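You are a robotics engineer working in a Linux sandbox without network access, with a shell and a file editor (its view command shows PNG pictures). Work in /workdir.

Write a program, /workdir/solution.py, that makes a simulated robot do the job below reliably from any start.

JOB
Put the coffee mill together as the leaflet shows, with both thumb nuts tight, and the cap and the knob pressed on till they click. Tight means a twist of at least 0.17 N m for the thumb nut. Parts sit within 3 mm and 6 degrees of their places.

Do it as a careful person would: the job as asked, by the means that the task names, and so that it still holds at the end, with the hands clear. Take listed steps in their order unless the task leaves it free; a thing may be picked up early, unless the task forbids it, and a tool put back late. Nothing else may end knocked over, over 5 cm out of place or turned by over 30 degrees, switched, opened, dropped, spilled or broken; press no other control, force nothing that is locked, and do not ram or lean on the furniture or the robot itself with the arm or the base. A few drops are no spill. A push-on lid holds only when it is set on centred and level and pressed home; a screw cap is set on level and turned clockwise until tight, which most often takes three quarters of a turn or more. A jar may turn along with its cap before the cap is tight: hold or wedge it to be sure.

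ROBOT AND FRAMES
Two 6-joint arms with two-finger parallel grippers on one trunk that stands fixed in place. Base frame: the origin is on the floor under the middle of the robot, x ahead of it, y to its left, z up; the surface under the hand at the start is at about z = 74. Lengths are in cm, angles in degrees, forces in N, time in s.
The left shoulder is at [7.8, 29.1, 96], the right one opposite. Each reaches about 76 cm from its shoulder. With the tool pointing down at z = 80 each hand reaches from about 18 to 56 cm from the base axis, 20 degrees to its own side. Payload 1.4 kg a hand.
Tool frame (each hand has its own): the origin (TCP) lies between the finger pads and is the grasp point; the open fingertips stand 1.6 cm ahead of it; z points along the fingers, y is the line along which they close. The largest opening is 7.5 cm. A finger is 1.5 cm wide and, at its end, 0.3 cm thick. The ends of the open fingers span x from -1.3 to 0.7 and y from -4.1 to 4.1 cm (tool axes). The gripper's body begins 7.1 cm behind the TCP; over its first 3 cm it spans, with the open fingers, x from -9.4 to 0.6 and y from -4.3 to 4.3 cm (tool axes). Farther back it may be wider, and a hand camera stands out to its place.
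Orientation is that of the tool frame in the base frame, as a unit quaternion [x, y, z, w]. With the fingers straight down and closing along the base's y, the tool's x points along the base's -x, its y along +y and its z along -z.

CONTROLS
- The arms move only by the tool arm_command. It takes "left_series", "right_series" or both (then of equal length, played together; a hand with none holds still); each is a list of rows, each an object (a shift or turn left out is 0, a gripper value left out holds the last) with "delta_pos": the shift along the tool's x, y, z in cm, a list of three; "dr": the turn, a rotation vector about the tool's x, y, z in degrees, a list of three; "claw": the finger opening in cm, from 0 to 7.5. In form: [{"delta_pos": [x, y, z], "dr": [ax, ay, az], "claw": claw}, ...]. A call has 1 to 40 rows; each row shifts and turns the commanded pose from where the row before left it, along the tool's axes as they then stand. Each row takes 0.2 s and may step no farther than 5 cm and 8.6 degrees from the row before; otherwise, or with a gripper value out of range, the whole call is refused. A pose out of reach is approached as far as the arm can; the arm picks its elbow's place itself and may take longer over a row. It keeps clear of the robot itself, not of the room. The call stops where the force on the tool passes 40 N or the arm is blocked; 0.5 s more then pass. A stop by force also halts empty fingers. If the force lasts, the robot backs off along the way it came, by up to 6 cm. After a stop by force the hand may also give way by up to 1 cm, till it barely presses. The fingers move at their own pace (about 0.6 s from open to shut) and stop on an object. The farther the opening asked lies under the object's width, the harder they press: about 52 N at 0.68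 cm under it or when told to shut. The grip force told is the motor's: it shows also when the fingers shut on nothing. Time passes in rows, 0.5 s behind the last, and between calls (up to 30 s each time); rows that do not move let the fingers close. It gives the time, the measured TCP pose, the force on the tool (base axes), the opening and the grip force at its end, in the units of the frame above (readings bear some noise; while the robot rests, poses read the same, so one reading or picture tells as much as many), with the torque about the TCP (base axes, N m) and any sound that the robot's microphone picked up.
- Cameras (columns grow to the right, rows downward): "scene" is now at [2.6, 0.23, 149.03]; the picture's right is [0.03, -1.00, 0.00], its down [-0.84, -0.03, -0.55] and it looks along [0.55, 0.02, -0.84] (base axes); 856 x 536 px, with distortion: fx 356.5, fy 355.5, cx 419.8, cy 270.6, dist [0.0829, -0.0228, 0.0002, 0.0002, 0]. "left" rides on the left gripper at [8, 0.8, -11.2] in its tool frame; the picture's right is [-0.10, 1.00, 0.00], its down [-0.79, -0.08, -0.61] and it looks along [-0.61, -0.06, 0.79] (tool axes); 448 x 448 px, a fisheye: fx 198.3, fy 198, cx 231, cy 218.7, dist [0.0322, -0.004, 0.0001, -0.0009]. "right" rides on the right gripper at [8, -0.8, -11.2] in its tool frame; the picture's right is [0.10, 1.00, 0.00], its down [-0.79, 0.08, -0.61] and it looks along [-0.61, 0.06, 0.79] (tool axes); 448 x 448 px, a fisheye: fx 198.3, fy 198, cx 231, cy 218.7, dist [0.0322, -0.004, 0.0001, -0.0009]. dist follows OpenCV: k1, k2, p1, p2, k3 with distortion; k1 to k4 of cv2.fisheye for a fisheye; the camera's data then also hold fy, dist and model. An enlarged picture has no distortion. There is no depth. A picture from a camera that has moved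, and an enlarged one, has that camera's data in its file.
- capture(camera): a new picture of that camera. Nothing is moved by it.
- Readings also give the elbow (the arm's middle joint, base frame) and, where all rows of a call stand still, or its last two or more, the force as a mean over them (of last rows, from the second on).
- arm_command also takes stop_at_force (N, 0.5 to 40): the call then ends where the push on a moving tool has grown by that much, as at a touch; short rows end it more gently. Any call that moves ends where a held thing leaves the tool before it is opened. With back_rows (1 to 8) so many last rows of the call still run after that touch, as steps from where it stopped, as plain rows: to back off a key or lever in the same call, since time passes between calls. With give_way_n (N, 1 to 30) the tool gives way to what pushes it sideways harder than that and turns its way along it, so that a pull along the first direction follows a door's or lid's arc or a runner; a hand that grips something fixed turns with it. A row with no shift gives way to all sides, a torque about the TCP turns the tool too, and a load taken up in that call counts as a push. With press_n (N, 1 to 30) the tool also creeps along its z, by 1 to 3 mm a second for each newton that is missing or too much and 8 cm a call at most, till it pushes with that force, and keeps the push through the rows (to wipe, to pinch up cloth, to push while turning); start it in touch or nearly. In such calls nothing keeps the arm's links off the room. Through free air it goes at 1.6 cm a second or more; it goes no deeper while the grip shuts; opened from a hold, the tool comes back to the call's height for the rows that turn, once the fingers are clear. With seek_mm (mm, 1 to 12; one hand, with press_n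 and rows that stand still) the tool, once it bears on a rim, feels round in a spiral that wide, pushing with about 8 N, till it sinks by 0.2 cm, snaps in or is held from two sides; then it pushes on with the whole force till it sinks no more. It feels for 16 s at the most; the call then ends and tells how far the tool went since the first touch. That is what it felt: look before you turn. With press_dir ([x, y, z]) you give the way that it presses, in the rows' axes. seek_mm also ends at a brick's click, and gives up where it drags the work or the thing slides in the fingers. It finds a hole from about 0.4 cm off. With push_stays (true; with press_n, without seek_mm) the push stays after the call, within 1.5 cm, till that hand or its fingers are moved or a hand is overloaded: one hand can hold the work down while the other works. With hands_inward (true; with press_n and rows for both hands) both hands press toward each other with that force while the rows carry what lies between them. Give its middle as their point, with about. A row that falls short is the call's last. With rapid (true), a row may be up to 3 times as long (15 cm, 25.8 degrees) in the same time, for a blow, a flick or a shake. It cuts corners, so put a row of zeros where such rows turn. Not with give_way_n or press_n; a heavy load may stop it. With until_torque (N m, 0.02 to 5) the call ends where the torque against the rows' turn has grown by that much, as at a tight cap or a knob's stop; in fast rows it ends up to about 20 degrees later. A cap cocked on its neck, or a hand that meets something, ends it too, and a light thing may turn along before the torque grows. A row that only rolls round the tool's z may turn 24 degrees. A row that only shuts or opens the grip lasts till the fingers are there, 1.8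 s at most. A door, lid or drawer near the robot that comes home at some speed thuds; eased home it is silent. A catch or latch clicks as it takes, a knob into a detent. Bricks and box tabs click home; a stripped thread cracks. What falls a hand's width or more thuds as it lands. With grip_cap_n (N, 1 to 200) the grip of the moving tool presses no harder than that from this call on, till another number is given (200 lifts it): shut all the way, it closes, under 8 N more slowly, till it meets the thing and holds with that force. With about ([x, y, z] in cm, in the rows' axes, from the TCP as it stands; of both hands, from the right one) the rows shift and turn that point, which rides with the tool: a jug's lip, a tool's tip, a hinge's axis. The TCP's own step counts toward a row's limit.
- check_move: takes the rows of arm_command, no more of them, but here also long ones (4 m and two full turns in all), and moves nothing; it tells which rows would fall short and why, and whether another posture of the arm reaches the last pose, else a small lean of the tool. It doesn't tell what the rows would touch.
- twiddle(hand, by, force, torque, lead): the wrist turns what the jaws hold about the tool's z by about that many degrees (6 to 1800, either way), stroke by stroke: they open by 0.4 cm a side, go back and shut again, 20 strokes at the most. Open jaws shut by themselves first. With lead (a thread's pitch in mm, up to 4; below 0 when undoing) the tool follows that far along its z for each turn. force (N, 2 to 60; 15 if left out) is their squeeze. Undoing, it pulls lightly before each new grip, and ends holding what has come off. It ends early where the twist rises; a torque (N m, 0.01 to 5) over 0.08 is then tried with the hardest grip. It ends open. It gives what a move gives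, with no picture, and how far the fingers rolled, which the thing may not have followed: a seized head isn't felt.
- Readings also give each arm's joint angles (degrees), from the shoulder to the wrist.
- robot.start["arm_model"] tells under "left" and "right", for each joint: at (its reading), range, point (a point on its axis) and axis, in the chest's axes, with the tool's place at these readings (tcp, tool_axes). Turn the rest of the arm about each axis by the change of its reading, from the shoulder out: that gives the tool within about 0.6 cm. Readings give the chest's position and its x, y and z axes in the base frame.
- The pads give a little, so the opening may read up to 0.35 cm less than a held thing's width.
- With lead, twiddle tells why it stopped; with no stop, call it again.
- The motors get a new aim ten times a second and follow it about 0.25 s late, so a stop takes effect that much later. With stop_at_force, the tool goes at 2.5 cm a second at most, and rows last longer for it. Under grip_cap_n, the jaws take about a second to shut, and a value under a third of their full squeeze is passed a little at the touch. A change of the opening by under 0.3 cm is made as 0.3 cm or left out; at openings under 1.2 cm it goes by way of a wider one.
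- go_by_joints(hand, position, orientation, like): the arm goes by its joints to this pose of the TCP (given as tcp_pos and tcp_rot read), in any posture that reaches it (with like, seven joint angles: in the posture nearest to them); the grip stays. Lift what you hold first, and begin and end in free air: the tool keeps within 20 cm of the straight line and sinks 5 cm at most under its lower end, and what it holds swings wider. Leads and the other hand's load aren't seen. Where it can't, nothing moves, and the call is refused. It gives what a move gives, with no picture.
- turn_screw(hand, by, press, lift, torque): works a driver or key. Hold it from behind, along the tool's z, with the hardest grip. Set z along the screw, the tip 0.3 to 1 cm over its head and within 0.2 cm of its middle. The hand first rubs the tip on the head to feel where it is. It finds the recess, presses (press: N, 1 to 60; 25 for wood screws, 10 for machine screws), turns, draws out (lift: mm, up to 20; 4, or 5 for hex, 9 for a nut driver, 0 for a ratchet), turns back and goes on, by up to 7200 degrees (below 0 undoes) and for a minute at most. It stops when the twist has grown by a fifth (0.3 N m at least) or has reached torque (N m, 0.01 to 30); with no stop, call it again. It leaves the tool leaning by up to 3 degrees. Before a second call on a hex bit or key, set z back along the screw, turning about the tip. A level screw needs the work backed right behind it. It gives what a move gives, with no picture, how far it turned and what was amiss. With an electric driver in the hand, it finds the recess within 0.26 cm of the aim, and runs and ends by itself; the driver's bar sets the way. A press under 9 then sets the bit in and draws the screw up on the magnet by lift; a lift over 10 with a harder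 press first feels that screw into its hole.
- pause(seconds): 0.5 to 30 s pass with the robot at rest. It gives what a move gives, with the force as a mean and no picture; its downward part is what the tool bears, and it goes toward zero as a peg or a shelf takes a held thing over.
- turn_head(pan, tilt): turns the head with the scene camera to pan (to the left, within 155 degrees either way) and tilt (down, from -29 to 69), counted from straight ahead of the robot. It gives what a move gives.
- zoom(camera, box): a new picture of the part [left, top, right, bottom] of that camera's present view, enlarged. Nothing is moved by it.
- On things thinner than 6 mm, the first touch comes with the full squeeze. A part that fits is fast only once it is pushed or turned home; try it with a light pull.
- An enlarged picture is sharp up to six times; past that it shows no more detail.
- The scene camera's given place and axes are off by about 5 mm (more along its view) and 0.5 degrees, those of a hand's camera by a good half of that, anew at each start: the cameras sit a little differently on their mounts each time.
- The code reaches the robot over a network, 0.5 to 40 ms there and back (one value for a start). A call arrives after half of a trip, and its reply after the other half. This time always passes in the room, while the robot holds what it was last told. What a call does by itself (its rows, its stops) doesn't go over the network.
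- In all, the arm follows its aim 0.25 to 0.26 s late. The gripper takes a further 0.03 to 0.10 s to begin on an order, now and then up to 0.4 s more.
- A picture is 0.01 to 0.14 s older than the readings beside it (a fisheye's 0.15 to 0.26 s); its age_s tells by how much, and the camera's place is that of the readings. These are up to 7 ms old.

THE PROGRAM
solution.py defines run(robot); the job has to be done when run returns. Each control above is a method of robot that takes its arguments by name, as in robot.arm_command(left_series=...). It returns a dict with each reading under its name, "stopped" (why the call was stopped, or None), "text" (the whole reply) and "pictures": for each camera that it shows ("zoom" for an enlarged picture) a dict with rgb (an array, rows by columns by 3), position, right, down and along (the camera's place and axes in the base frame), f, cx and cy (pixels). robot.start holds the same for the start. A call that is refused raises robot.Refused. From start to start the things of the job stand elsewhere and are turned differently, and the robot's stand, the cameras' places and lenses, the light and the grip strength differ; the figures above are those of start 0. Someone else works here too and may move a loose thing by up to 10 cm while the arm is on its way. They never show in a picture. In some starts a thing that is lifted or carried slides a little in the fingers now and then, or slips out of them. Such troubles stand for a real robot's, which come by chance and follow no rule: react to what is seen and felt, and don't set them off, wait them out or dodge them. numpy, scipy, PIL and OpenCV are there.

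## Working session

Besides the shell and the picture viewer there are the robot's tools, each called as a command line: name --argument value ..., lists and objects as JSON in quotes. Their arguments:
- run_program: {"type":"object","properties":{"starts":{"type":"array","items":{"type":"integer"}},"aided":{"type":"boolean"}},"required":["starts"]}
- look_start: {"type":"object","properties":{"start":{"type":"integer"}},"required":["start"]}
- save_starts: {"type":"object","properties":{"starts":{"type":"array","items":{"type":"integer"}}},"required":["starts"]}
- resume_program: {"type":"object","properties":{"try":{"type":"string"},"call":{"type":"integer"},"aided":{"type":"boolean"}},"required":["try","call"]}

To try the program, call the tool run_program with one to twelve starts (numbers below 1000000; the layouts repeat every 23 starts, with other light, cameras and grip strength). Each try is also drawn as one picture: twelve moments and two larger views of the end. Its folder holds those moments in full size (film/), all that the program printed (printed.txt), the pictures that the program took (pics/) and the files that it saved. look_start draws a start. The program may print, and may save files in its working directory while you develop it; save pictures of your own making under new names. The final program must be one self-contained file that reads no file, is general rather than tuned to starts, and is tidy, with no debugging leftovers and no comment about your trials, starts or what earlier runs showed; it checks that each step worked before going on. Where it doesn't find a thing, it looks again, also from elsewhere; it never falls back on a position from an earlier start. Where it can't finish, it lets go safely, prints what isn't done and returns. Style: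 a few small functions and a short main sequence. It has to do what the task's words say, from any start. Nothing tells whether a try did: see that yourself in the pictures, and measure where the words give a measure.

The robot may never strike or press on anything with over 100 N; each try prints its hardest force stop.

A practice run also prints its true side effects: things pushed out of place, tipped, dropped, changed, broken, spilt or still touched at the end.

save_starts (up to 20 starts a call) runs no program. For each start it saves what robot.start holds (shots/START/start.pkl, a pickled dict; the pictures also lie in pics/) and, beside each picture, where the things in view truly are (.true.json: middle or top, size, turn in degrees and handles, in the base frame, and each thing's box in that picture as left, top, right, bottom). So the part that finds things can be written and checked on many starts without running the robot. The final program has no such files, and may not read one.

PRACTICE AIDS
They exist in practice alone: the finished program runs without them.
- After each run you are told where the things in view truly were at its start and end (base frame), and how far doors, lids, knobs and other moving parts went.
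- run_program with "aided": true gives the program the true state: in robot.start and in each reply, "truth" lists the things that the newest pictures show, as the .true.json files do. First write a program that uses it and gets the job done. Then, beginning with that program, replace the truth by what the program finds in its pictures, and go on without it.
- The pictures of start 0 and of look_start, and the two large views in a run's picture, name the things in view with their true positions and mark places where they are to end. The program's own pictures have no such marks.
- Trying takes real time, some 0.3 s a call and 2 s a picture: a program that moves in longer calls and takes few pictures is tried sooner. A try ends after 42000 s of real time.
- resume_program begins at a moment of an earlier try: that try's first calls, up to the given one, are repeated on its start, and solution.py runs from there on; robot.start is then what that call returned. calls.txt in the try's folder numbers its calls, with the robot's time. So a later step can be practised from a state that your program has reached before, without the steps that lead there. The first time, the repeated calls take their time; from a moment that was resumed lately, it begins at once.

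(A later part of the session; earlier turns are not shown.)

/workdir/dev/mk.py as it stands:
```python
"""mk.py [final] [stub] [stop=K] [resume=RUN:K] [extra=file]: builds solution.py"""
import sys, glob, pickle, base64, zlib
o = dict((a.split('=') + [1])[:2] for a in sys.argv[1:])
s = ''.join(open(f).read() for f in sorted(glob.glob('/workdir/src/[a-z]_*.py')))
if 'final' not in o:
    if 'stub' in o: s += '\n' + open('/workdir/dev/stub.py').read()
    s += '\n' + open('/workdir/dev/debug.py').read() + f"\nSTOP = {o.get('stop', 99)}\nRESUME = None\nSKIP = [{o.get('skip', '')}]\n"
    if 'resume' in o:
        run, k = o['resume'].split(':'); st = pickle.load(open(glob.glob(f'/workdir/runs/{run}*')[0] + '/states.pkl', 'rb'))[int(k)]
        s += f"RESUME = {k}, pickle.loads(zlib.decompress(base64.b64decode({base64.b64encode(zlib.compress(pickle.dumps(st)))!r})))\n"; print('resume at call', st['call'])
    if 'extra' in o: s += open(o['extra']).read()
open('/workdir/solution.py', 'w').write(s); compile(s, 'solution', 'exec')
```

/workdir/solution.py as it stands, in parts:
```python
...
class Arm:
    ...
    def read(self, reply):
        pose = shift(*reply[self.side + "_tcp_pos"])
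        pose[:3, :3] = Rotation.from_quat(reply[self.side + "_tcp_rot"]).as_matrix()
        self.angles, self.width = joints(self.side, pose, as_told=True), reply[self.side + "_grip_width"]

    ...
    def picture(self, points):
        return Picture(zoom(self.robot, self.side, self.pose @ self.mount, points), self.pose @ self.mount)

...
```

```bash
cd /workdir && cat src/f_plan.py
```

```text
# ---------------------------------------------------------------- how each part is gripped, and where it goes

ROUND = range(0, 360, 15)
LEANS = (-20, -10, 0, 10, 20, 28, 35, 41, 46, 50, 56)
FLAT = (64, 72, 80, 88)  # leans for a part that has fallen on its side


@dataclass
class Grip:
    pose: np.ndarray  # of the tool, in the part's frame
    width: float
    dislike: float
    lying_only: bool = False  # it serves to turn a fallen part round on the table


def grip_pose(point, heading, lean):
    """The tool with the lowest edge of its fingertips level with a point, and their faces about it."""
    slant = np.sin(np.radians(lean))
    return shift(*point) @ turn(z=heading) @ hand_pose([0.8 * slant - 0.15, 0, 0.6 * abs(slant)], 0, lean)


def grips(point, width, headings=ROUND, dislike=0, leans=LEANS):
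    return [Grip(grip_pose(point, heading, lean), width, dislike + abs(lean - 20) / 3) for heading in headings for lean in leans]


GRIPS = {
    "case": [grip for side in ROUND[::6] for grip in grips(carry(turn(z=side), (4.3, 0, DECK - 1.3)), 4.6, (side - 90, side + 90))],
    "shaft": grips((0, 0, 9.2), 0.89, leans=LEANS + FLAT),
    "ring": grips((0, 0, 1.8), 4.03, leans=LEANS + FLAT),
    "hopper": grips((0, 0, 3.2), 1.9, (-30, -15, 0, 15, 30, 150, 165, 180, 195, 210))
    + [grip for end in (0, 180) for angle in (-40, -20, 20, 40)
       for grip in grips(carry(turn(z=end + angle), (3.44, 0, 3.4)), 0.31, [end + angle - 90 * np.sign(angle)], 25)],
    "nut": grips((0, 0, 0.45), 2.35, leans=LEANS + FLAT),
    "lid": grips((0, 0, 0.95), 2.4),
    "spacer": grips((0, 0, 0.12), 1.8, leans=LEANS + FLAT),
    "crank": grips((0, 0, 0.15), 1.78, (0, 180)) + grips((8.21, 0, 1.1), 0.58, ROUND, 25, LEANS + FLAT),
    "cap": grips((0, 0, 0.2), 1.57, leans=LEANS + FLAT),
    "knob": grips((0, 0, 1.7), 2.9, leans=LEANS + FLAT),
    "drawer": grips((0, -4.1, 1.1), 6.29, [90], -3, LEANS[-5:]) + grips((0, 0, 1.6), 5.49, (90, 270), 10)
    + grips((0, 5.9, 2), 0.33, (0, 180), 25, LEANS[:-4]),
}


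def lying_grips(kind, along, height, width, length=None):
    """Grips across a fallen part, so far from its middle and with the fingertips at a height; and grips on its two ends."""
    return [Grip(inv(at_rest(kind, fall)) @ grip_pose((along, 0, height), heading, lean), size, 20 + abs(lean - 10) / 3, True)
            for fall in FALLS[kind] for heading, size in zip(ROUND[::6], [width, length if tilt(fall) < 135 else None] * 2)
            if size for lean in (-30, *LEANS)]


for _kind, *_sizes in [("shaft", -4.9, 0.6, 1.6), ("shaft", -0.6, 0.1, 0.89), ("shaft", 3.6, 0.1, 0.89),
                       ("ring", 0, 1.2, 4.03, 2.8), ("nut", 0.1, 0.35, 2.35, 1.39), ("spacer", 0, 0.15, 1.8, 1.02),
                       ("crank", 0, 0.3, 0.67), ("cap", -0.2, 0.12, 1.57, 1.77), ("knob", 0.65, 0.7, 2.9)]:
    GRIPS[_kind] += lying_grips(_kind, *_sizes)


@dataclass
class Seat:
    base: str  # the part that it goes on
    places: list  # in the base's frame
    turns: range  # in which it looks the same
    way: float  # how far it slides to get there
    drop: float = 0  # how far it sinks when it is let go
    twist: float = 0  # by which its turn is tried either way when it does not go on
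    lag: float = 0.55  # by which it may trail the hand's aim while it slides
    axes: np.ndarray = field(default_factory=shift)  # in which it slides down z

    def before(self, distance):
        return shift(*self.axes[:3, 2] * distance)


PIN = 8.21
SHUT = -2.13
SEATS = {
    "shaft": Seat("case", [shift(z=5.4)], ROUND[::6], 4.3),
    "ring": Seat("case", [shift(z=8.15)], ROUND, 10.65, drop=0.25),
    "hopper": Seat("case", [shift(z=DECK) @ turn(z=45)], ROUND[::12], 9.1, twist=1.5),
    "nut": Seat("case", [shift(5, 5, 10.7), shift(-5, -5, 10.7)], ROUND, 0.8),
    "lid": Seat("case", [shift(z=13.92)], ROUND, 4.9),
    "spacer": Seat("case", [shift(z=15.62)], ROUND, 3.2),
    "crank": Seat("shaft", [shift(z=11.23)], ROUND[:1], 2.2, twist=12),
    "cap": Seat("case", [shift(z=18)], ROUND, 0.8),
    "knob": Seat("crank", [shift(PIN, 0, 1.08)], ROUND, 1),
    "drawer": Seat("case", [shift(0, SHUT - 3, 1.38)], ROUND[:1], 8, drop=0.25, lag=1.1, axes=turn(x=90)),
}

# ---------------------------------------------------------------- choosing poses that suit the arms

BODY = np.c_[corners(GRIPPER), np.ones(len(GRIPPER) * 8)].T
FLANKS = np.vstack([np.linspace((x0, side * y0, z0, 1), (x1, side * y1, z1, 1), 6) for side in (1, -1)
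                    for x0, y0, z0, x1, y1, z1 in [(-0.6, 3, 1.6, -9, 5.5, -8), (0.7, 3, 1.6, 0.7, 5.5, -8), (2, 3, -10, 9, 2, -10)]]).T
STAND_FRONT, STAND_TOP, ARM_FOOT = 16.7, 85.9, 6
ACROSS = 78  # the swing at which an arm would meet the other one
ENOUGH = 6


def berth(side, poses):
    """How far (cm) a hand stays from the table, the robot's stand and its own arm's foot."""
    body, flanks = poses[..., :3, :] @ BODY, poses[..., :3:2, :] @ FLANKS
    x, y, z = np.moveaxis(body, -2, 0)
    foot = np.maximum(np.hypot(x - SHOULDER[side][0], y - SHOULDER[side][1]), z - SHOULDER[side][2]) - ARM_FOOT
    stand = [np.maximum(part[..., 0, :] - STAND_FRONT, part[..., -1, :] - STAND_TOP) for part in (body, flanks)]
    return np.min([gaps.min(-1) for gaps in (z - TABLE, foot, *stand)], 0)


def comfort(side, poses):
    """What an arm has to spare at tool poses: degrees at its joints, or fifths of a cm of its berth."""
    q = joints(side, poses)
    spare = np.minimum((q - LOWEST) * [1, 1, 0.5, 1, 1, 1], HIGHEST - q).min(-1)
    spare = np.array(np.minimum(spare, ACROSS + np.sign(SHOULDER[side][1]) * q[..., 0]))
    spare[spare > 0] = np.minimum(spare[spare > 0], 5 * berth(side, poses[spare > 0]))
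    return spare


def comforts(side, ways, kind):
    """The least comfort along each of a part's ways (rows) in each of its grips (columns)."""
    def along(parts):
        tools = parts @ poses
        barred = np.where(parts[..., 2, 2] > 0.7, lying_only, np.abs(tools[..., 2, 1]) > 0.15)
        return (comfort(side, tools) - 999 * barred).min(0)

    poses, lying_only = np.array([grip.pose for grip in GRIPS[kind]]), np.array([grip.lying_only for grip in GRIPS[kind]])
    return np.array([along(way[:, None]) for way in np.array(ways)])


def room(side, q, hand, points):
    """How far an arm, with these blocks for its hand, stays from the points."""
    frames = joint_frames(side, q)
    return min(clearance(blocks, frames[k], points) for blocks, k in ((GRIPPER + hand, 6), (WRIST_SHAPE, 3), (FOREARM_SHAPE, 2)))


def free(side, poses, width, points):
    """Whether an arm keeps clear of the points at these tool poses; its fingertips may come close from above."""
    tips, roots = fingers(width)[::2], fingers(width)[1::2]
    return all(room(side, joints(side, pose), roots, points) > 0.5 and clearance(tips, shift(z=0.7) @ pose, points) > 0.3
               for pose in poses)


def best_way(ways, width, points, least=ENOUGH):
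    """The arm and the number of the most comfortable way (a row of tool poses) that is free; or None."""
    choices = [(spare, side, k) for side in SHOULDER for k, spare in enumerate(comfort(side, ways).min(1)) if spare > least]
    return next(((side, k) for _, side, k in sorted(choices, reverse=True) if free(side, ways[k], width, points)), None)


def opening(grip):
    return min(grip.width + 1.5, 7.5)


def hover(thing, grip):
    """How far the tool has to rise from a grip for its fingertips to be above the thing."""
    return thing.points[:, 2].max() - carry(thing.pose @ grip.pose, [(0.6, 0, 1.6), (-0.6, 0, 1.6)])[:, 2].min() + 0.5


def plan_carry(thing, ways, points, least=ENOUGH):
    """The arm, the grip and the number of the way that suit best to pick a thing up and put it in; or None."""
    choices, blocked = [], set()
    for side in SHOULDER:
        picks, puts = comforts(side, [[thing.pose]], thing.kind), comforts(side, ways, thing.kind)
        values = np.minimum(picks, puts).clip(0, 25) + (picks + puts) / 20 - [grip.dislike for grip in GRIPS[thing.kind]]
        choices += [(values[k, n], side, n, k) for k, n in np.argwhere(np.minimum(picks, puts) > least)]
    for _, side, n, k in sorted(choices, reverse=True):
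        grip = GRIPS[thing.kind][n]
        lifts = [shift(z=z) for z in (0, hover(thing, grip) + 2.5, *[9, 15] * (least >= ENOUGH))] @ thing.pose @ grip.pose
        if (side, n) in blocked or comfort(side, lifts[:2]).min() < least or not free(side, lifts, opening(grip) + 0.6, points):
            blocked.add((side, n))
        elif free(side, np.array(ways[k]) @ grip.pose, grip.width + 0.8, points):
            return side, grip, k


def pickable(thing, others):
    return plan_carry(thing, [[thing.pose]], points_of(others, thing), 1) is not None


def ways_to_lay(thing):
    """How a part may be set down: as it rests now, or tipped so far that it drops onto its next face towards upright."""
    rest = min(rests(thing.kind), key=lambda rest: norm(rest[2, :3] - thing.pose[2, :3]))
    if not lying(thing) or thing.kind == "shaft":
        return [rest]
    return [rest, at_rest(thing.kind, turn(*rotvec(rest) * (1 - 72 / tilt(rest))))]


def free_spots(thing, others, table):
    """Poses in which a thing could be set down on the table among the others, and the room (cm) around each."""
    lays = np.array(ways_to_lay(thing))
    spots = np.array([standing(x, y, angle) for x in range(26, 62, 3) for y in range(-57, 58, 3)
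                      if table.margin([x, y]) > 2 for angle in ROUND[::2]])
    covered = np.unique(np.vstack([carry(lay, SURFACE[thing.kind])[:, :2] for lay in lays]).round(), axis=0)
    covered = (spots[:, :2, :2] @ covered.T + spots[:, :2, 3:]).swapaxes(1, 2)
    gaps = KDTree(points_of(others)[:, :2]).query(covered, distance_upper_bound=6)[0]
    gaps = np.minimum(gaps, table.margin(covered) - 4 * lying(thing)).min(1).clip(0, 6)
    return (spots[gaps > 2, None] @ lays).reshape(-1, 4, 4), gaps[gaps > 2].repeat(len(lays))


def plan_stopover(thing, ways, others, mill, barred, table):
    """The arm, the grip and a spot in no other part's way, from which a part gets onto a mill in one move or two; or None."""
    def ease_of(spots, ends):
        both = np.array([np.minimum(comforts(side, spots[:, None], thing.kind), comforts(side, ends, thing.kind).max(0))
                         for side in SHOULDER])
        return np.where(both > 0, both.clip(0, 20) - [grip.dislike for grip in GRIPS[thing.kind]], -999).max((0, 2))

    spots, gaps = free_spots(thing, [*others, mill, *barred], table)
    values = 3 * gaps - 0.2 * norm(spots[:, :3, 3] - place(thing.pose), axis=1) + ease_of(spots, [[thing.pose]])
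    later = [mill] + [other for other in others if other.kind != "case"]
    waiting = [other for other in later if other.kind in SEATS and pickable(other, later)]
    for _ in range(2):
        totals = values + ease_of(spots, ways)
        order = np.argsort(-totals)[:min(700, np.sum(totals > -500))]
        for spot in spots[order[::len(order) // 100 + 1]]:
            moved = Thing(thing.kind, spot)
            if plan_carry(moved, ways, points_of(later)) and all(pickable(other, [moved, *later]) for other in waiting):
                plan = plan_carry(thing, [[spot]], points_of(others)) or plan_carry(thing, [[spot]], points_of(others), 1)
                if plan:
                    return *plan[:2], spot
        onward = free_spots(thing, [mill], table)[0]
        ways = onward[np.argsort(-ease_of(onward, ways))[:200:5], None]


def plan_draw(thing, others, table):
    """The arm and the tool poses that draw a part to where a grip gets at it: from behind if it has fallen, else by its top."""
    for aside in sorted(range(-180, 180, 20), key=abs):
        lane = standing(*thing.middle[:2], outward(nearer(thing.middle), thing.middle) + aside)
        own, stops = carry(inv(lane), thing.points), np.array([lane @ shift(-back) for back in range(9)])
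        if lying(thing):
            tip = own[np.abs(own[:, 1]) < 1, 0].max() + 0.8, 0, 0.4
            tools = [hand_pose(tip, heading, lean) @ turn(z=roll) for heading in ROUND[::3] for lean in (10, 25, 40) for roll in (0, 90, -90)]
        else:
            tip = 1.9 if thing.kind == "ring" else 0.6, 0, own[norm(own[:, :2], axis=1) < 2, 2].max() + 0.3
            tools = [hand_pose(tip, 0, lean) @ turn(z=roll) for lean in (50, 55, 60, 65) for roll in (90, -90)]
        track = [Thing(thing.kind, stop @ inv(lane) @ thing.pose) for stop in stops[1:]]
        swept_over = points_of(track)[:, :2]
        if table.margin(swept_over).min() > 1 + 3 * lying(thing) and KDTree(points_of(others)[:, :2]).query(swept_over)[0].min() > 0.45:
            ways = np.array([stops @ tool for tool in tools if not lying(thing) or clearance(fingers(0.3), tool, own) > 0])
            choice = len(ways) and pickable(track[-2], others) and best_way(ways, 0.3, points_of(others), 1)
            if choice:
                return choice[0], ways[choice[1]]
    raise Trouble(f"no arm can pick up the {thing.kind}")


# ---------------------------------------------------------------- ways through free air


def raised(side, q, hand, level):
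    """A posture like this one, with the hand's blocks above a level if the arm reaches that high."""
    pose = tool_pose(side, q)
    rise = level - carry(pose, corners(GRIPPER + hand))[:, 2].min()
    return q.clip(LOWEST, HIGHEST) if rise <= 0 else joints(side, shift(z=rise) @ pose).clip(LOWEST + 4, HIGHEST - 4)


def through(side, postures, pace):
    """A smooth row of postures, so many cm apart, that passes close by the given ones."""
    tips = np.array([place(tool_pose(side, q)) for q in postures])
    ways = np.r_[0, np.cumsum(np.maximum(np.abs(np.diff(postures, axis=0)).max(1) / 2, norm(np.diff(tips, axis=0), axis=1)))]
    stops = np.linspace(0, ways[-1], int(ways[-1] / pace) + 2)
    path = np.pad(np.transpose([np.interp(stops, ways, angles) for angles in np.transpose(postures)]), ((1, 3), (0, 0)), "edge")
    return ndimage.convolve1d(path, [0.3, 0.4, 0.3], 0)


def cheapest_path(end, sizes, toll):
    """The cells of a grid, from its origin to an end, with the least sum of toll times way (A*); or None."""
    queue, done = [(0, 0, [(0, 0, 0)])], set()
    while queue:
        _, cost, path = heapq.heappop(queue)
        if path[-1] == end:
            return path
        if path[-1] not in done:
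            done.add(path[-1])
            for step in itertools.product((0, 1), (-1, 0, 1), (-1, 0, 1)):
                cell = tuple(map(sum, zip(path[-1], step)))
                if cell not in done and cell[0] <= end[0] and toll(*cell) < np.inf:
                    total = cost + toll(*cell) * norm(sizes * step)
                    heapq.heappush(queue, (total + 3 * norm(sizes * cell - sizes * end), total, [*path, cell]))


def route(side, start, goal, hand, points, loaded):
    """Postures from one to another that keep clear by rising or drawing in. A load goes upright, low and slowly."""
    def posture(k, inward, rise):
        q, up = np.linspace(start, goal, count + 1)[k], np.linspace(first[2], last[2] - [0, 0, 0, 2 * rises], count + 1)[k]
        pose = tool_pose(side, q)
        righting = loaded * np.degrees(np.cross(pose[:3, :3] @ up[:3], [0, 0, 1]))
        way = carry(turn(z=q[0]), (-3.5 * inward, 0, up[3] + 2 * rise - pose[2, 3]))
        return joints(side, nudged(pose, np.r_[way, righting]))

    @functools.cache
    def toll(k, inward, rise):
        if not (-2 <= inward <= 6 and TABLE < first[2, 3] + 2 * rise < max(first[2, 3], last[2, 3], TABLE + 32) + 4):
            return np.inf
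        wanted = posture(k, inward, rise)
        q = wanted.clip(LOWEST + 2, HIGHEST - 2)
        height, free_room = spare(q)
        dislike = height / 3 + norm(q - wanted) if loaded else max(9 - height, 0) / 2
        return 1 + 4 * (3 - free_room)**2 + dislike if free_room > least else np.inf

    def spare(q):
        pose = tool_pose(side, q)
        height = carry(pose, outermost)[:, 2].min() - TABLE
        return height, min(room(side, q, hand, points), berth(side, pose), height)

    first, last, outermost = tool_pose(side, start), tool_pose(side, goal), corners(hand)
    count, rises = len(through(side, np.linspace(start, goal, 8), 3.5)) - 5, round((last[2, 3] - first[2, 3]) / 2)
    least = min(spare(start)[1], spare(goal)[1], 1) - 0.2
    path = cheapest_path((count, 0, rises), np.array([3.5, 3.5, 2]), toll)
    if not path:
        raise Trouble(f"the {side} arm finds no free way")
    between = [posture(*cell).clip(LOWEST + 2, HIGHEST - 2) for cell in path[1:-1]]
    return through(side, [start, *between, goal], 1.5 if loaded else 3.2)


def viewpoint(side, target, aside, lean, reach):
    """A tool pose high over the table, within a reach of the shoulder, from which the hand's camera sees a point."""
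    away, heading = norm(target[:2] - SHOULDER[side][:2]), outward(side, target)
    swing = np.clip(heading - aside * 0.15, -100, 100)
    tips = carry(standing(*SHOULDER[side][:2], swing),
                 [(out, 0, target[2] - TABLE + 9) for out in np.arange(max(min(reach, away - 6), 30), 15, -2)])
    poses = np.array([hand_pose(tip, heading + aside, lean + more) for more in (0, 10, 20, 30) for tip in tips])
    return poses[np.argmax(comfort(side, poses) > ENOUGH + 4)]


# ---------------------------------------------------------------- choosing where to build the mill


def seated(kind):
    """A part as it is to sit on the case."""
    if kind == "case":
        return Thing(kind, np.eye(4))
    return Thing(kind, seated(SEATS[kind].base).pose @ SEATS[kind].places[0])


def mill_before(kind, site):
    """The mill as it will stand at a site when a part's turn has come."""
    return Thing("case", site, [seated(earlier) for earlier in list(SEATS)[:list(SEATS).index(kind)]])


def open_places(mill, kind):
    """The places for a kind of part that are still empty."""
    taken = [place(part.pose) for part in mill.parts if part.kind == kind]
    return sorted(SEATS[kind].places, key=lambda spot: sum(norm(place(spot) - at) for at in taken))[len(taken):]


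def ways_in(kind, base, places):
    """For each of the places on a base, and each turn: a part's pose when it is home, and before it slides there."""
    seat = SEATS[kind]
    return np.array([[base @ seat.before(distance) @ spot @ turn(z=angle) for distance in (0, seat.way + 1.5)]
                     for spot in places for angle in seat.turns])


def clear_of(poses, width, *kinds):
    """Which of these tool poses, in the case's frame, keep the hand clear of some of the mill's parts."""
    hand, points = fingers(width) + GRIPPER, np.vstack([seated(kind).points for kind in kinds])
    points = points[points[:, 2] > DECK + 1]
    return np.reshape([clearance(hand, pose, points) > 0.6 for pose in poses.reshape(-1, 4, 4)], poses.shape[:-2])


STROKES = np.array([[grip_pose((0, 0, 0.4), -heading, lean) for heading in range(0, 360, 10)] for lean in (20, 10, 30, 0, 40)])
STROKE_FREE = clear_of(shift(5, 5, 10) @ STROKES, 3.3, "shaft", "hopper")
PINCHES = np.array([[hand_pose((PIN, 0, 2), heading, 90) @ turn(z=roll) @ shift(0.4, 0, 1.3 - back) for back in (0, 4.5)]
                    for roll in (90, -90) for heading in range(40, 321, 10)])
PINCHES = PINCHES[clear_of(seated("crank").pose @ PINCHES, 7, "case", "hopper", "lid", "shaft", "cap").all(1)]
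PUSHES = np.array([[hand_pose((0, SHUT - 6.06 - out, 3.2), heading, lean) @ shift(0.55) for out in (0, 4.5)]
                   for heading in (90, 75, 105, 60, 120) for lean in (42, 38)])
DRAWER_LANE = box((-3.5, 3.5), (-21, -6), (0, 6))


def stroke_lengths(side, nut):
    """For a nut whose -x -y side is the shaft's: the degrees that a stroke can turn from each of its starts."""
    usable = (comfort(side, nut @ shift(z=2) @ STROKES) > ENOUGH) & STROKE_FREE
    return 10 * (usable[:, (np.arange(36)[:, None] + np.arange(19)) % 36].cumprod(-1).sum(-1) - 1)


def workable(site, points, least):
    """Whether every step can be done on a mill that stands there, among these points that stay."""
    def held(kind):
        ways = ways_in(kind, site @ seated(SEATS[kind].base).pose, SEATS[kind].places)[:2]
        usual = np.array([grip.pose for grip in GRIPS[kind] if grip.dislike < 8])
        return (ways[:, None] @ usual[:, None]).reshape(-1, 2, 4, 4), GRIPS[kind][0].width + 1

    return clearance(DRAWER_LANE, site, points) > 1 and all(
        best_way(*work, points, least)
        for work in [(site @ PUSHES, 1), (site @ seated("crank").pose @ PINCHES, 7), *map(held, ("drawer", "crank", "hopper", "knob"))])


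def swept(case, spot, thing):
    """How far a thing stays from the case while that slides to a spot and turns there."""
    points = thing.points[::7]
    points = points[points[:, 2] < TABLE + DECK + 2]
    stops = np.linspace(0, 1, 10)[:, None, None] * carry(inv(case.pose), [*spot, TABLE])
    sliding = np.abs(carry(inv(case.pose), points) - stops[1:])[..., :2].max(-1).min() - 6.8
    return min(sliding, norm(points[:, :2] - spot, axis=1).min() - 9.6)


def choose_site(case, loose, fixed, table):
    """The workable pose of the case that costs the least time for sliding it, clearing its way and turning the nuts."""
    stuck = [thing for thing in loose if thing.kind == "shaft" or not pickable(thing, [case, *loose, *fixed])]
    sites, costs = [standing(*place(case.pose)[:2], yaw(case.pose))], [0]
    for spot in itertools.product(range(32, 58, 2), range(-44, 24, 2)):
        if table.margin(spot) > 8.5 and all(swept(case, spot, thing) > 1.5 for thing in fixed + stuck):
            extra = sum(swept(case, spot, thing) < 1.5 or norm(SHOULDER[nearer(place(thing.pose))][:2] - spot) > 56 for thing in loose)
            for angle in range(0, 360, 10):
                if max(comfort(side, standing(*spot, angle) @ PUSHES).min(1).max() for side in SHOULDER) > ENOUGH:
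                    sites.append(standing(*spot, angle))
                    costs.append(40 + 40 * extra + norm(gap(case.pose, sites[-1]) * [4, 4, 0, 0, 0, 0.6], 1))
    for half in 0, 180:
        nuts = np.array(sites) @ turn(z=half) @ SEATS["nut"].places[0]
        costs += 15000 / np.clip([max(stroke_lengths(side, nut).max() for side in SHOULDER) - 30 for nut in nuts], 1, None)
    shaft = next(thing for thing in loose if thing.kind == "shaft")
    for least, k in itertools.product((ENOUGH + 6, ENOUGH + 2), np.argsort(costs)):
        if costs[k] < 3000 and workable(sites[k], points_of(fixed), least):
            if plan_carry(shaft, ways_in("shaft", sites[k], SEATS["shaft"].places), Thing("case", sites[k]).points):
                return sites[k]
    raise Trouble("there is no place on the table where the arms can build the mill")


def nearer(point):
    return "left" if point[1] > 0 else "right"


def slide_way(start, site):
    slid = nudged(start, gap(start, site) * [1, 1, 0, 0, 0, 0])
    return np.array([start, *line(start, slid, 1), *line(slid, site, 2)])


def plan_slide(case, site, points):
    """The arm and the grip that slide and turn the case farthest towards the site, and the poses that it passes."""
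    way, tall, choices = slide_way(case.pose, site), around(points[points[:, 2] > TABLE + 5], 1), []
    for side in SHOULDER:
        for grip, spare in zip(GRIPS["case"], np.minimum.accumulate(comforts(side, way[:, None], "case")).T):
            if spare[1] > 2:
                count = np.sum(spare >= min(spare[1], ENOUGH))
                choices.append((3 * count + min(spare[count - 1], 20) - grip.dislike, side, grip, way[:count]))
    for _, side, grip, poses in sorted(choices, key=lambda choice: -choice[0]):
        above = np.array([shift(z=5.5) @ poses[0], shift(z=4.5) @ poses[-1]]) @ grip.pose
        if comfort(side, above).min() > 0 and free(side, poses[::2] @ grip.pose, grip.width, tall):
            return side, grip, poses
    raise Trouble("no arm can move the case")
```

```bash
cd /workdir && cat src/h_bench.py src/j_main.py
```

```text
# ---------------------------------------------------------------- getting about, picking up and putting down

PARKED = {side: tool_pose(side, [swing, -35, 125, 55, 0, 0]) for side, swing in (("left", 80), ("right", -80))}
ON_TABLE = np.array([0.6, 0.6, 0.03, 0.1, 0.1, 4])


class Bench:
    """The two arms, and what is known of the mill, the loose parts and the things that are to stay."""

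    def __init__(self, robot):
        self.robot, self.heard = robot, set()
        self.arms = {side: Arm(robot, side, self.heard) for side in SHOULDER}
        self.mill, self.loose, self.fixed, self.table = None, [], [], None
        self.doubted = []  # things that a hand did not find where the head saw them
        self.tried = []  # the last grip, and those like it
        self.skew = np.eye(4)  # takes what the head sees to where the arms find it

    @property
    def things(self):
        return [self.mill, *self.loose, *self.fixed] if self.mill else []

    def points(self, *left_out):
        return points_of(self.things, *left_out)

    def missing(self, kinds):
        known = [*self.things, *self.mill.parts, *(arm.load for arm in self.arms.values() if arm.load)]
        return list((Counter(kinds) - Counter(thing.kind for thing in known)).elements())

    def near(self, arm, thing=None):
        """The shapes that may hide a thing from an arm's camera."""
        return [shape for other in self.things if other is not thing and norm(gap(other.pose, arm.pose)[:2]) < 22
                for shape in other.shapes]

    def travel(self, arm, goal, claw=None, above=TABLE):
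        hand = fingers(arm.width if claw is None else claw)
        if arm.load:
            own = corners(arm.load.model)
            hand += posed(box(*zip(own.min(0), own.max(0))), arm.load.pose)
        goal = raised(arm.side, joints(arm.side, goal), hand, above)
        path = route(arm.side, arm.angles, goal, hand, self.points(), bool(arm.load))
        stopped = arm.play(path + arm.sag, claw=claw)["stopped"]
        if stopped or norm(gap(arm.pose, tool_pose(arm.side, goal))[:3]) > 3.5:
            if berth(arm.side, arm.pose) < 3:
                arm.follow([shift(3, 0, 2) @ arm.pose])
            raise Trouble(f"the {arm.side} arm met something on its way")

    def park(self, but=None):
        for arm in self.arms.values():
            if arm.side != but and norm(gap(arm.pose, PARKED[arm.side])[:3]) > 4:
                self.travel(arm, PARKED[arm.side])

    def use(self, side):
        """One arm, with the other one out of its way."""
        self.park(but=side)
        return self.arms[side]

    def watch_mill(self, arm):
        focus = corners(self.mill.shapes)
        if arm.pose[2, 3] < TABLE + DECK:
            focus = focus[focus[:, 2] < TABLE + DECK]
        elif self.mill.parts:
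            focus = focus[focus[:, 2] > TABLE + DECK - 2]
        arm.watch(self.mill, self.near(arm, self.mill), focus)

    def view_mill(self, arm, aside=0, lean=20, reach=50):
        self.travel(arm, viewpoint(arm.side, top_of(self.mill), aside, lean, reach), claw=7.5)
        self.watch_mill(arm)

    def approach(self, arm, pose, claw=None):
        """Brings the tool to a pose in the mill's frame, and looks at the mill from above it first."""
        arm.expect(ON_TABLE * [0.5, 0.5, 1, 1, 1, 0.3])
        for level in min(top_of(self.mill)[2] + 1.5, TABLE + pose[2, 3] + 4), TABLE:
            if norm(gap(arm.pose, self.mill.pose @ pose)[:3]) > 2:
                self.travel(arm, self.mill.pose @ pose, claw, level)
                self.watch_mill(arm)
                claw = None
        if claw is not None:
            arm.grip(claw)


def top_of(thing):
    return np.r_[place(thing.pose)[:2], thing.points[:, 2].max()]


def reach_for(bench, arm, thing, grip, claw, height):
    """Brings the hand to a height over its grip on a thing that stands on the table, by two looks at the thing."""
    planned = thing.pose
    bench.travel(arm, shift(z=height + 3) @ planned @ grip.pose, claw)
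    arm.expect(ON_TABLE + ([0, 0, 0, 0, 0, 8] if lying(thing) else [0, 0, 0, 1, 1, 0] if thing.kind == "shaft" else 0))
    arm.watch(thing, bench.near(arm, thing), corners(thing.shapes))
    if norm(gap(planned, thing.pose)[:2]) > 2.5:
        raise Trouble(f"the {thing.kind} has been moved")
    arm.settle(shift(z=height) @ thing.pose @ grip.pose, 0.2)
    arm.watch(thing, bench.near(arm, thing), corners(thing.shapes))
    if norm(gap(arm.pose, thing.pose @ grip.pose)[:2]) > 0.25:
        arm.ease(shift(z=height) @ thing.pose @ grip.pose)


def reach_down(arm, thing, grip):
    arm.ease(thing.pose @ grip.pose)
    miss = norm(gap(arm.pose, thing.pose @ grip.pose)[:3])
    if miss > 0.55:
        raise Trouble(f"the fingers did not get down to the {thing.kind}")
    if miss > 0.18:
        arm.settle(thing.pose @ grip.pose, 0.15)


def pick_up(bench, arm, thing, grip, errand=None):
    bench.doubted.append(Thing(thing.kind, thing.pose))
    bench.tried = [other for other in GRIPS[thing.kind] if norm(gap(other.pose, grip.pose)[3:]) < 40]
    reach_for(bench, arm, thing, grip, opening(grip), hover(thing, grip))
    with arm.leaving(np.array([0, 0, 2.5])):
        reach_down(arm, thing, grip)
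        held = inv(arm.pose) @ thing.pose
        arm.grip(0)
        if arm.width < 0.03 or abs(arm.width + 0.15 - grip.width) > 0.4:
            raise Trouble(f"the fingers did not close on the {thing.kind}")
        bench.loose.remove(thing)
        bench.doubted.clear()
        arm.hold(Thing(thing.kind, held), thing.pose, errand)
    arm.see_load(bench.near(arm))


def put_down(bench, arm, spot):
    def tool(height):
        return shift(z=height) @ spot @ inv(arm.load.pose)

    bench.travel(arm, tool(3.5))
    with contextlib.suppress(Trouble):
        arm.see_load(bench.near(arm))
    arm.settle(tool(1.3), 0.15)
    with arm.leaving(np.array([0, 0, 4])):
        arm.ease(tool(-0.2))
        bench.loose.append(Thing(arm.load.kind, spot))
        arm.let_go()


def put_back(bench):
    for arm in bench.arms.values():
        if arm.load:
            put_down(bench, arm, arm.origin)


def draw_closer(bench, thing):
    """Draws a part that no grip gets at over the table with the shut fingers."""
    side, way = plan_draw(thing, [other for other in bench.things if other is not thing], bench.table)
    arm, poses = bench.use(side), inv(thing.pose) @ way
    bench.doubted.append(Thing(thing.kind, thing.pose))
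    reach_for(bench, arm, thing, Grip(poses[0], 0, 0), 0.3, hover(thing, Grip(poses[0], 0, 0)) + 1.3)
    with arm.leaving(np.array([0, 0, 2])):
        arm.ease(thing.pose @ poses[0])
        arm.follow(thing.pose @ poses[[0, 0, 0, *range(9)]], force=(0, 0, 0 if lying(thing) else -4))
        arm.follow([shift(z=1) @ arm.pose])
    survey(bench)


def stop_over(bench, thing, site, barred=()):
    """Moves a part to a spot from which it can go onto a mill at the site; first, if need be, a part in its way."""
    others, seat = [other for other in bench.things if other is not thing], SEATS[thing.kind]
    ways, plan = ways_in(thing.kind, site @ seated(seat.base).pose, open_places(bench.mill, thing.kind)), None
    if pickable(thing, others):
        plan = plan_stopover(thing, ways, others, mill_before(thing.kind, site), barred, bench.table)
    else:
        for other in bench.loose:
            if pickable(other, bench.things) and pickable(thing, [rest for rest in others if rest is not other]):
                return stop_over(bench, other, site, barred)
    if not plan:
        return draw_closer(bench, thing)
    side, grip, spot = plan
    pick_up(bench, bench.use(side), thing, grip)
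    put_down(bench, bench.arms[side], spot)
    if lying(thing):  # it may have rolled or tipped on
        bench.loose.pop()
        survey(bench)


# ---------------------------------------------------------------- the job

STEPS = [
    ("looking the case over", learn_arms), ("setting the case within reach", set_case),
    ("the shaft", fit, "shaft"), ("the ring burr", fit, "ring"), ("the hopper", fit, "hopper"),
    ("the first nut", fit, "nut"), ("tightening it", tighten), ("the second nut", fit, "nut"), ("tightening it", tighten),
    ("the lid", fit, "lid"), ("the spacer", fit, "spacer"), ("the crank", fit, "crank"),
    ("the cap", fit, "cap"), ("pressing it on", press_cap), ("the knob", fit, "knob"), ("pressing it on", press_knob),
    ("the drawer", fit, "drawer"), ("shutting it", shut_drawer),
]


def attempt(bench, step, *details):
    """Does a step; after trouble it looks at the table anew and tries again, with another grip if it picks anew."""
    bench.tried = []
    for again in range(7):
        try:
            if again > 1:
                put_back(bench)
            if again or not bench.mill:
                survey(bench)
            step(bench, *details)
            return True
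        except Trouble as trouble:
            print("Trouble:", trouble)
            while bench.tried:
                bench.tried.pop().dislike += 5
    return False


def run(robot):
    bench = Bench(robot)
    for k, (_, *step) in enumerate(STEPS):
        if not attempt(bench, *step):
            print("Not done:", ", ".join(name for name, *_ in STEPS[k:]))
            break
    for last in put_back, Bench.park:
        with contextlib.suppress(Trouble):
            last(bench)
```

```bash
cd /workdir && cat src/i_steps.py
```

```text
# ---------------------------------------------------------------- looking things over

LARGE = ["drawer", "hopper", "lid"]
SMALL = ["shaft", "crank", "ring", "knob", "nut", "nut", "cap", "spacer"]


def find_mill(bench, view):
    found = find(view, ["case"], known=[bench.mill] * bool(bench.mill))
    if not found:
        raise Trouble("the case is not in sight")
    case, period = found[0], 90
    if not bench.mill or not bench.mill.parts:
        case, period = Thing("case", case.pose), 180
        face_case(case, [view.enlarge(around(corners(case.shapes), 1.5))])
    if bench.mill:
        bench.mill.pose = case.pose @ turn(z=period * round((yaw(bench.mill.pose) - yaw(case.pose)) / period))
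    else:
        bench.mill, bench.table = case, view.table
    view.hide(bench.mill.shapes)


def survey(bench):
    """Finds the things on the table with the head's camera."""
    bench.park()
    view, again = overview(bench.robot, bench.skew, bench.table), bool(bench.mill)
    find_mill(bench, view)
    known = [thing for thing in bench.things if not any(alike(thing, other) for other in bench.doubted)]
    bench.loose = []
    bench.fixed = find(view, ["leaflet"], known=known) + find(view, ["holder"], known=known)
    for holder in bench.fixed:
        shaft = Thing("shaft", shift(z=1) @ holder.pose)
        if holder.kind == "holder" and bench.missing(["shaft"]):
            if locate(shaft.model, shaft.pose, view.picture, [0.1, 0.1, 0.1, 1.5, 1.5, 2], view.hidden).share > LEAST_SHARE:
                bench.loose.append(shaft)
                view.hide(shaft.shapes)
    for kinds in LARGE, SMALL:
        bench.loose += find(view, bench.missing(kinds), again, known, bench.doubted)


def look_around(bench, kinds):
    """Searches for missing parts with the hands' cameras, first where the head cannot see."""
    behind = place(bench.mill.pose)[:2] * (1 + 14 / norm(place(bench.mill.pose)[:2]))
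    spots = [(x, y) for x in (22, 38, 54) for y in (-13, 13, -38, 38) if bench.table.margin([x, y]) > -8]
    for side, spot in [*((side, behind) for side in SHOULDER), *((nearer(spot), spot) for spot in spots)]:
        if not bench.missing(kinds):
            return
        arm = bench.use(side)
        bench.travel(arm, viewpoint(side, np.r_[spot, TABLE + 12], 0, 20, 50), claw=7.5)
        view = View(arm.picture(carry(standing(*spot), [(15, 0, 0), (0, 15, 0), (-12, 0, 0), (0, -15, 0)])), arm.picture, bench.table)
        view.hide(arm.hand() + [shape for thing in bench.things for shape in thing.shapes])
        found = find(view, bench.missing(LARGE + SMALL), True, doubted=bench.doubted)
        bench.loose += [thing for thing in found if not any(overlap(thing, other) for other in bench.loose)]
    if bench.missing(kinds):
        raise Trouble(f"the {bench.missing(kinds)[0]} is nowhere to be seen")


def learn_arms(bench):
    """Learns the errors of the arms and the head, and where the case has its opening, from three looks with each hand."""
    case, first, pictures = bench.mill, bench.mill.pose, []
    for side in SHOULDER:
        arm = bench.use(side)
        bench.travel(arm, viewpoint(side, top_of(case), 0, 10, 30), claw=7.5)
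        arm.find_fingers()
        arm.expect(ON_TABLE)
        for view in (0, 10, 30), (-30, 20, 55), (30, 30, 55):
            bench.view_mill(arm, *view)
            pictures.append(arm.picture(around(corners(case.shapes), 1)))
    face_case(case, pictures)
    skew = shift(*gap(first, case.pose)[:2])
    bench.skew = skew @ bench.skew
    for thing in bench.loose + bench.fixed:
        thing.pose = skew @ thing.pose


# ---------------------------------------------------------------- setting the case where the arms can work on it


def clear_site(bench, site):
    """Takes away the parts that the case would push along, or that the mill would put out of reach."""
    case, moves = bench.mill, not at_site(bench.mill, site)
    track = [Thing("case", pose) for pose in slide_way(case.pose, site)[::4]]
    for thing in [thing for thing in bench.loose if thing.kind != "shaft"]:
        in_way = moves and swept(case, place(site)[:2], thing) < 1.5
        if in_way or not pickable(thing, [mill_before(thing.kind, site)]):
            if thing in bench.loose and pickable(thing, bench.things):
                stop_over(bench, thing, site, track)


def at_site(case, site, within=1.2):
    return norm(gap(case.pose, site) * [1, 1, 0, 0, 0, 0.3]) < within


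def slide_case(bench, arm, grip, way):
    """Pinches the deck between its bore and its edge, takes most of the case's weight and slides it along the way."""
    case, goal = bench.mill, way[-1] @ grip.pose
    lift = (0, 0, 5.5), place(inv(grip.pose))
    reach_for(bench, arm, case, grip, opening(grip), 2.5)
    with arm.leaving(np.array([0, 0, 2])):
        reach_down(arm, case, grip)
        arm.grip(0)
        arm.follow([arm.pose, *way @ grip.pose], *lift)
        aim = goal
        for _ in range(3):
            if abs(arm.width - grip.width) > 0.8:
                raise Trouble("the fingers lost the case")
            arm.play(shaken([arm.posture(aim, *lift)] * 6, 1.2, 0))
            aim = nudged(aim, gap(arm.pose, goal).clip(-2, 2) * [0.8, 0.8, 0, 0, 0, 0.8])
        slid = arm.pose @ inv(grip.pose)
        case.pose = standing(*place(slid @ shift(z=DECK))[:2], yaw(slid))
        arm.follow([case.pose @ grip.pose])
    arm.expect(ON_TABLE)
    bench.watch_mill(arm)


def set_case(bench):
    """Brings the case to a site where the arms can do every step."""
    put_back(bench)
    look_around(bench, LARGE + SMALL)
    case, site = bench.mill, choose_site(bench.mill, bench.loose, bench.fixed, bench.table)
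    clear_site(bench, site)
    for within in np.linspace(1.2, 2.4, 7):
        if at_site(case, site, within):
            return
        side, grip, way = plan_slide(case, site, bench.points(case))
        slide_case(bench, bench.use(side), grip, way)
    raise Trouble("the case does not follow the hand")


# ---------------------------------------------------------------- fitting the parts

SPOTS = np.mgrid[-0.45:0.46:0.03, -0.45:0.46:0.03].reshape(2, -1).T


def feel_for_hole(arm, tool, where, push, twist):
    """Pecks at the likeliest spots, one after the other, till the load sinks in."""
    level, odds, spot = where()[2], np.exp(-0.5 * (norm(SPOTS, axis=1) / 0.13)**2), np.zeros(2)
    for k in range(16):
        for tried in spot, where()[:2]:
            odds *= 1 - 0.5 * np.exp(-0.5 * (norm(SPOTS - tried, axis=1) / 0.08)**2)
        spot, angle = SPOTS[odds.argmax()], twist * (k % 3 - 1) * (k > 2)
        up = arm.posture(tool(*where()[:2], level + 0.5))
        down = [arm.posture(tool(*spot, level + height, angle)) for height in np.linspace(0.35, 0, 8)]
        pressed = [arm.posture(tool(*spot, level, angle), push * share) for share in (0.3, 0.6, *[1] * 6)]
        arm.play([up, up] + shaken(down, 0.9, 0.5) + shaken(pressed, 0.7, 0))
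        if where()[2] < level - 0.25:
            return
    raise Trouble(f"the {arm.load.kind} does not go on")


def slide_home(arm, home, axes, seat):
    """Slides the load down the z of the axes to its home in short steps; where it is held up, it feels for the hole."""
    def tool(x, y, z, twist=0):
        return shift(*axes @ [x, y, z]) @ home @ turn(z=twist) @ inv(arm.load.pose)

    def where():
        return gap(home, arm.pose @ arm.load.pose)[:3] @ axes

    aside = np.zeros(2)
    for _ in range(15):
        aim = max(where()[2] - min(0.55 + seat.way / 4, 2), -0.15)
        arm.ease(tool(*aside, aim))
        if where()[2] > aim + seat.lag:
            feel_for_hole(arm, tool, where, -2 * axes[:, 2], seat.twist)
            aside = where()[:2]
        elif aim < 0:
            return
    raise Trouble(f"the {arm.load.kind} does not go home")


def check_seated(bench, arm, part, tilting=0.5):
    """Looks whether a part sits on the mill where it should, and gives its pose there."""
    for _ in range(3):
        rest = Thing("case", bench.mill.pose, [other for other in bench.mill.parts if other is not part])
        thing = Thing(part.kind, rest.pose @ part.pose)
        seen = arm.see(thing, [0.1, 0.1, 0.1, tilting, tilting, 2], rest.shapes + arm.hand(), corners(thing.shapes)).pose
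        sight = place(seen) - place(arm.pose @ arm.mount)
        aside = norm(np.cross(gap(thing.pose, seen)[:3], sight / norm(sight)))
        if aside < (0.55 if part.kind == "drawer" else 0.35) and tilt(inv(thing.pose) @ seen) < 15:
            return inv(rest.pose) @ seen
        bench.watch_mill(arm)
    raise Trouble(f"the {part.kind} does not sit right")


def look_for(bench, part):
    """Searches for a part that the head does not see: first on its seat, then all over the table."""
    for side in SHOULDER:
        with contextlib.suppress(Trouble):
            arm = bench.use(side)
            arm.expect(ON_TABLE)
            bench.view_mill(arm)
            check_seated(bench, arm, part)
            return bench.mill.parts.append(part)
    look_around(bench, [part.kind] * (bench.mill.count(part.kind) + 1))


def see_crank(bench, arm, crank):
    """Looks where the crank's pin is, and turns and tilts the crank on the shaft to suit."""
    pin, hub = carry(check_seated(bench, arm, crank, 2), (PIN, 0, 1.08)), seated("crank").pose
    crank.pose = hub @ turn(z=bearing(pin)) @ turn(y=np.degrees((hub[2, 3] + 1.08 - pin[2]) / PIN))
    return pin


def put_on(bench, arm):
    """Fits the load to the mill."""
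    mill, part, seat = bench.mill, Thing(arm.load.kind, arm.errand), SEATS[arm.load.kind]

    def tool(distance):
        return seat.before(distance) @ part.pose @ inv(arm.load.pose)

    bench.approach(arm, tool(seat.way + 2.5))
    arm.settle(mill.pose @ tool(seat.way + 1), 0.2)
    arm.see_load(mill.shapes)
    bench.watch_mill(arm)
    if part.kind == "knob":
        part.pose = shift(*see_crank(bench, arm, mill.part("crank")) - place(part.pose)) @ part.pose
    arm.settle(mill.pose @ tool(seat.way + 0.3))
    axes = (mill.pose @ seat.axes)[:3, :3]
    with arm.leaving(1.5 * axes[:, 2]):
        slide_home(arm, mill.pose @ part.pose, axes, seat)
        if part.kind == "hopper":  # its play on the studs is taken up so that the shaft leans away from the crank
            arm.ease(mill.pose @ shift(-0.3) @ tool(0))
        arm.let_go()
    part.pose = shift(z=-seat.drop) @ part.pose
    (see_crank if part.kind == "crank" else check_seated)(bench, arm, part)
    mill.parts.append(part)


def fit(bench, kind):
    """Brings a loose part to its seat, by a stop on the table if one arm cannot do that in one grip."""
    mill, count = bench.mill, bench.mill.count(kind) + 1
    for arm in bench.arms.values():
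        if arm.load and arm.errand is not None:
            return put_on(bench, arm)
    put_back(bench)
    base = mill.part("crank") if kind == "knob" else seated(SEATS[kind].base)
    ways = ways_in(kind, base.pose, open_places(mill, kind))
    for least in ENOUGH, 2, 2, 2:
        if bench.missing([kind] * count):
            look_for(bench, Thing(kind, shift(z=-SEATS[kind].drop) @ ways[0, 0]))
        if mill.count(kind) == count:
            return
        things = [thing for thing in bench.loose if thing.kind == kind]
        for thing in things:
            plan = plan_carry(thing, mill.pose @ ways, bench.points(thing), least)
            if plan:
                side, grip, k = plan
                pick_up(bench, bench.use(side), thing, grip, ways[k, 0])
                return put_on(bench, bench.arms[side])
        if kind == "shaft" and not lying(things[0]):
            set_case(bench)
        else:
            stop_over(bench, things[0], mill.pose)
    raise Trouble(f"no arm can bring the {kind} to its place")


# ---------------------------------------------------------------- making the parts fast

TIGHT = 0.4  # N m as read, with the wrist's friction in it
WIND_UP = 0.025  # N m for each degree that the hand turns on at a tight nut
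NUT_HOME, PITCH = 10.06, 0.1
CLICKS = {"snap", "click"}


def screw_down(arm, nut, stroke, length):
    """Whole strokes while the nut is still high on its stud; then short turns, with a reading of the twist after each."""
    angle, twists = 0, [0]
    arm.grip(0)
    while twists[-1] < TIGHT and sum(twist > 0.68 * TIGHT for twist in twists[-12:]) < 6:
        if angle >= length:
            arm.follow([stroke(angle)])
            arm.follow([stroke(max(back, 0)) for back in np.arange(angle, -16, -8)], claw=3.3)
            arm.grip(0)
            angle = 0
        to_go = (nut.pose[2, 3] - NUT_HOME) / PITCH * 360
        if not 1.9 < arm.width < 2.6 or to_go < -2500:
            raise Trouble("the nut does not follow the fingers")
        step = min(length - angle, max(to_go - 450, (TIGHT - max(*twists[-2:], 0.08)) / WIND_UP, 3))
        reply = arm.follow([stroke(on) for on in np.linspace(angle, angle + step, int(step / 8) + 2)[1:]], force=(0, 0, -4))
        twists.append(reply[arm.side + "_wrist_torque"][2])
        angle, nut.pose = angle + step, shift(z=-PITCH * step / 360) @ nut.pose
    arm.follow([arm.pose])


def tighten(bench):
    """Screws the last nut down."""
    def stroke(angle):
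        return mill.pose @ stud @ turn(z=-angle) @ STROKES[lean, first]

    mill, nut = bench.mill, bench.mill.part("nut")
    stud = turn(z=bearing(place(nut.pose)) - 45) @ shift(5, 5, NUT_HOME + 0.05)
    lengths = np.array([stroke_lengths(side, mill.pose @ stud) for side in SHOULDER])
    (side, lean, first), length = np.unravel_index(lengths.argmax(), lengths.shape), lengths.max()
    if length < 20:
        raise Trouble("no arm gets at the nut")
    arm, up = bench.use(list(SHOULDER)[side]), shift(z=2.2)
    bench.approach(arm, inv(mill.pose) @ up @ stroke(length / 2), claw=3.3)
    for angles in np.arange(length / 2, length, 8), np.arange(length, 0, -8):
        arm.follow([up @ stroke(angle) for angle in angles])
        bench.watch_mill(arm)
    arm.settle(up @ stroke(0), 0.15)
    with arm.leaving(np.array([0, 0, 1])):
        arm.ease(stroke(0))
        screw_down(arm, nut, stroke, length)
    nut.pose = shift(*place(nut.pose)[:2], NUT_HOME)
    arm.expect(ON_TABLE)
    bench.watch_mill(arm)
    check_seated(bench, arm, nut)


def choose_way(bench, ways, width):
    """The arm for, and the best of, some ways that are given in the mill's frame."""
    choice = best_way(bench.mill.pose @ ways, width, bench.points(bench.mill), 1)
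    if not choice:
        raise Trouble("no arm gets at the mill")
    return bench.use(choice[0]), ways[choice[1]]


def press_cap(bench):
    """Presses on top of the cap with the shut fingers, harder and harder till it clicks."""
    mill, top = bench.mill, corners(bench.mill.part("cap").shapes)[:, 2].max()
    ways = np.array([[hand_pose((0, 0, top + height), heading, lean) @ shift(-0.626) for height in (-0.1, 0.4, 2)]
                     for heading in ROUND for lean in (20, 28, 35, 41)])
    arm, (touch, close, above) = choose_way(bench, ways, 0.3)
    bench.approach(arm, above, claw=0.25)
    arm.settle(mill.pose @ above, 0.2)
    bench.watch_mill(arm)
    arm.settle(mill.pose @ close)
    bench.heard.clear()
    with arm.leaving(np.array([0, 0, 2.5])):
        arm.ease(mill.pose @ touch)
        start = arm.pose
        for force in range(3, 37, 3):
            arm.follow([start] * 2, force=(0, 0, -force))
            if bench.heard & CLICKS:
                return
    raise Trouble("the cap did not click")


def pinch_knob(bench):
    """Pinches the knob onto the crank, as a push from above would lever the cap off, and turns the crank straight."""
    mill, off = bench.mill, yaw(bench.mill.part("crank").pose)
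    arm, (pinch, before) = choose_way(bench, seated("crank").pose @ turn(z=off) @ PINCHES, 7)
    bench.approach(arm, before, claw=7.2)
    arm.settle(mill.pose @ before, 0.15)
    bench.heard -= CLICKS
    with arm.leaving(-arm.pose[:3, 2]):
        arm.ease(mill.pose @ pinch)
        for force in 6, 12, 18, 25, 35, 50:
            arm.grip(0, force)
            if bench.heard & CLICKS:
                break
        if abs(arm.width - 4.25) > 0.3:
            raise Trouble("the knob did not go home")
        if abs(off) > 1.2:
            arm.move(mill.pose @ turn(z=-off - 0.7 * np.sign(off)) @ pinch, 0.2)
        arm.grip(7.2)
    return arm


def press_knob(bench):
    """Presses the knob on, and looks whether it and the cap sit and the crank points as in the leaflet."""
    crank, cap, knob = map(bench.mill.part, ("crank", "cap", "knob"))
    for within in 1.8, 2.5, 4:
        arm = pinch_knob(bench)
        bench.view_mill(arm)
        knob.pose = shift(*see_crank(bench, arm, crank) - [0, 0, 0.2])
        check_seated(bench, arm, knob)
        check_seated(bench, arm, cap)
        if "pop" in bench.heard:
            press_cap(bench)
        elif abs(yaw(crank.pose)) < within:
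            return
    raise Trouble("the crank does not point as in the leaflet")


def shut_drawer(bench):
    """Pushes the drawer home by its knob."""
    mill, drawer = bench.mill, bench.mill.part("drawer")
    arm, (shut, before) = choose_way(bench, PUSHES, 0.4)
    bench.approach(arm, before, claw=0.4)
    arm.settle(mill.pose @ before, 0.15)
    with arm.leaving(carry(turn(z=yaw(mill.pose)), (0, -0.5, 0.3))):
        arm.ease(mill.pose @ shift(y=0.5) @ shut)
        arm.play(shaken([arm.posture(arm.pose, 4 * mill.pose[:3, 1])] * 8, 0.8, 0))
        drawer.pose = shift(0, SHUT, drawer.pose[2, 3])
    bench.approach(arm, shift(z=9) @ before, claw=6)
    check_seated(bench, arm, drawer)
```

```bash
cd /workdir && cp -r src old/src_v7 && python - <<'E'
p='src/a_geom.py'; s=open(p).read()
if not s.startswith('"""'):
    s='''"""Puts the coffee mill together as the leaflet shows.

The head's camera finds the parts by their shapes and colours. Each hand then measures what it works on with its own
camera, by fitting a model of it to the edges in the picture. The job's steps are listed at the end of this file.
"""
'''+s
open(p,'w').write(s)
E
python dev/mk.py final && wc solution.py
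```

```text
 1967 12378 99134 solution.py
```

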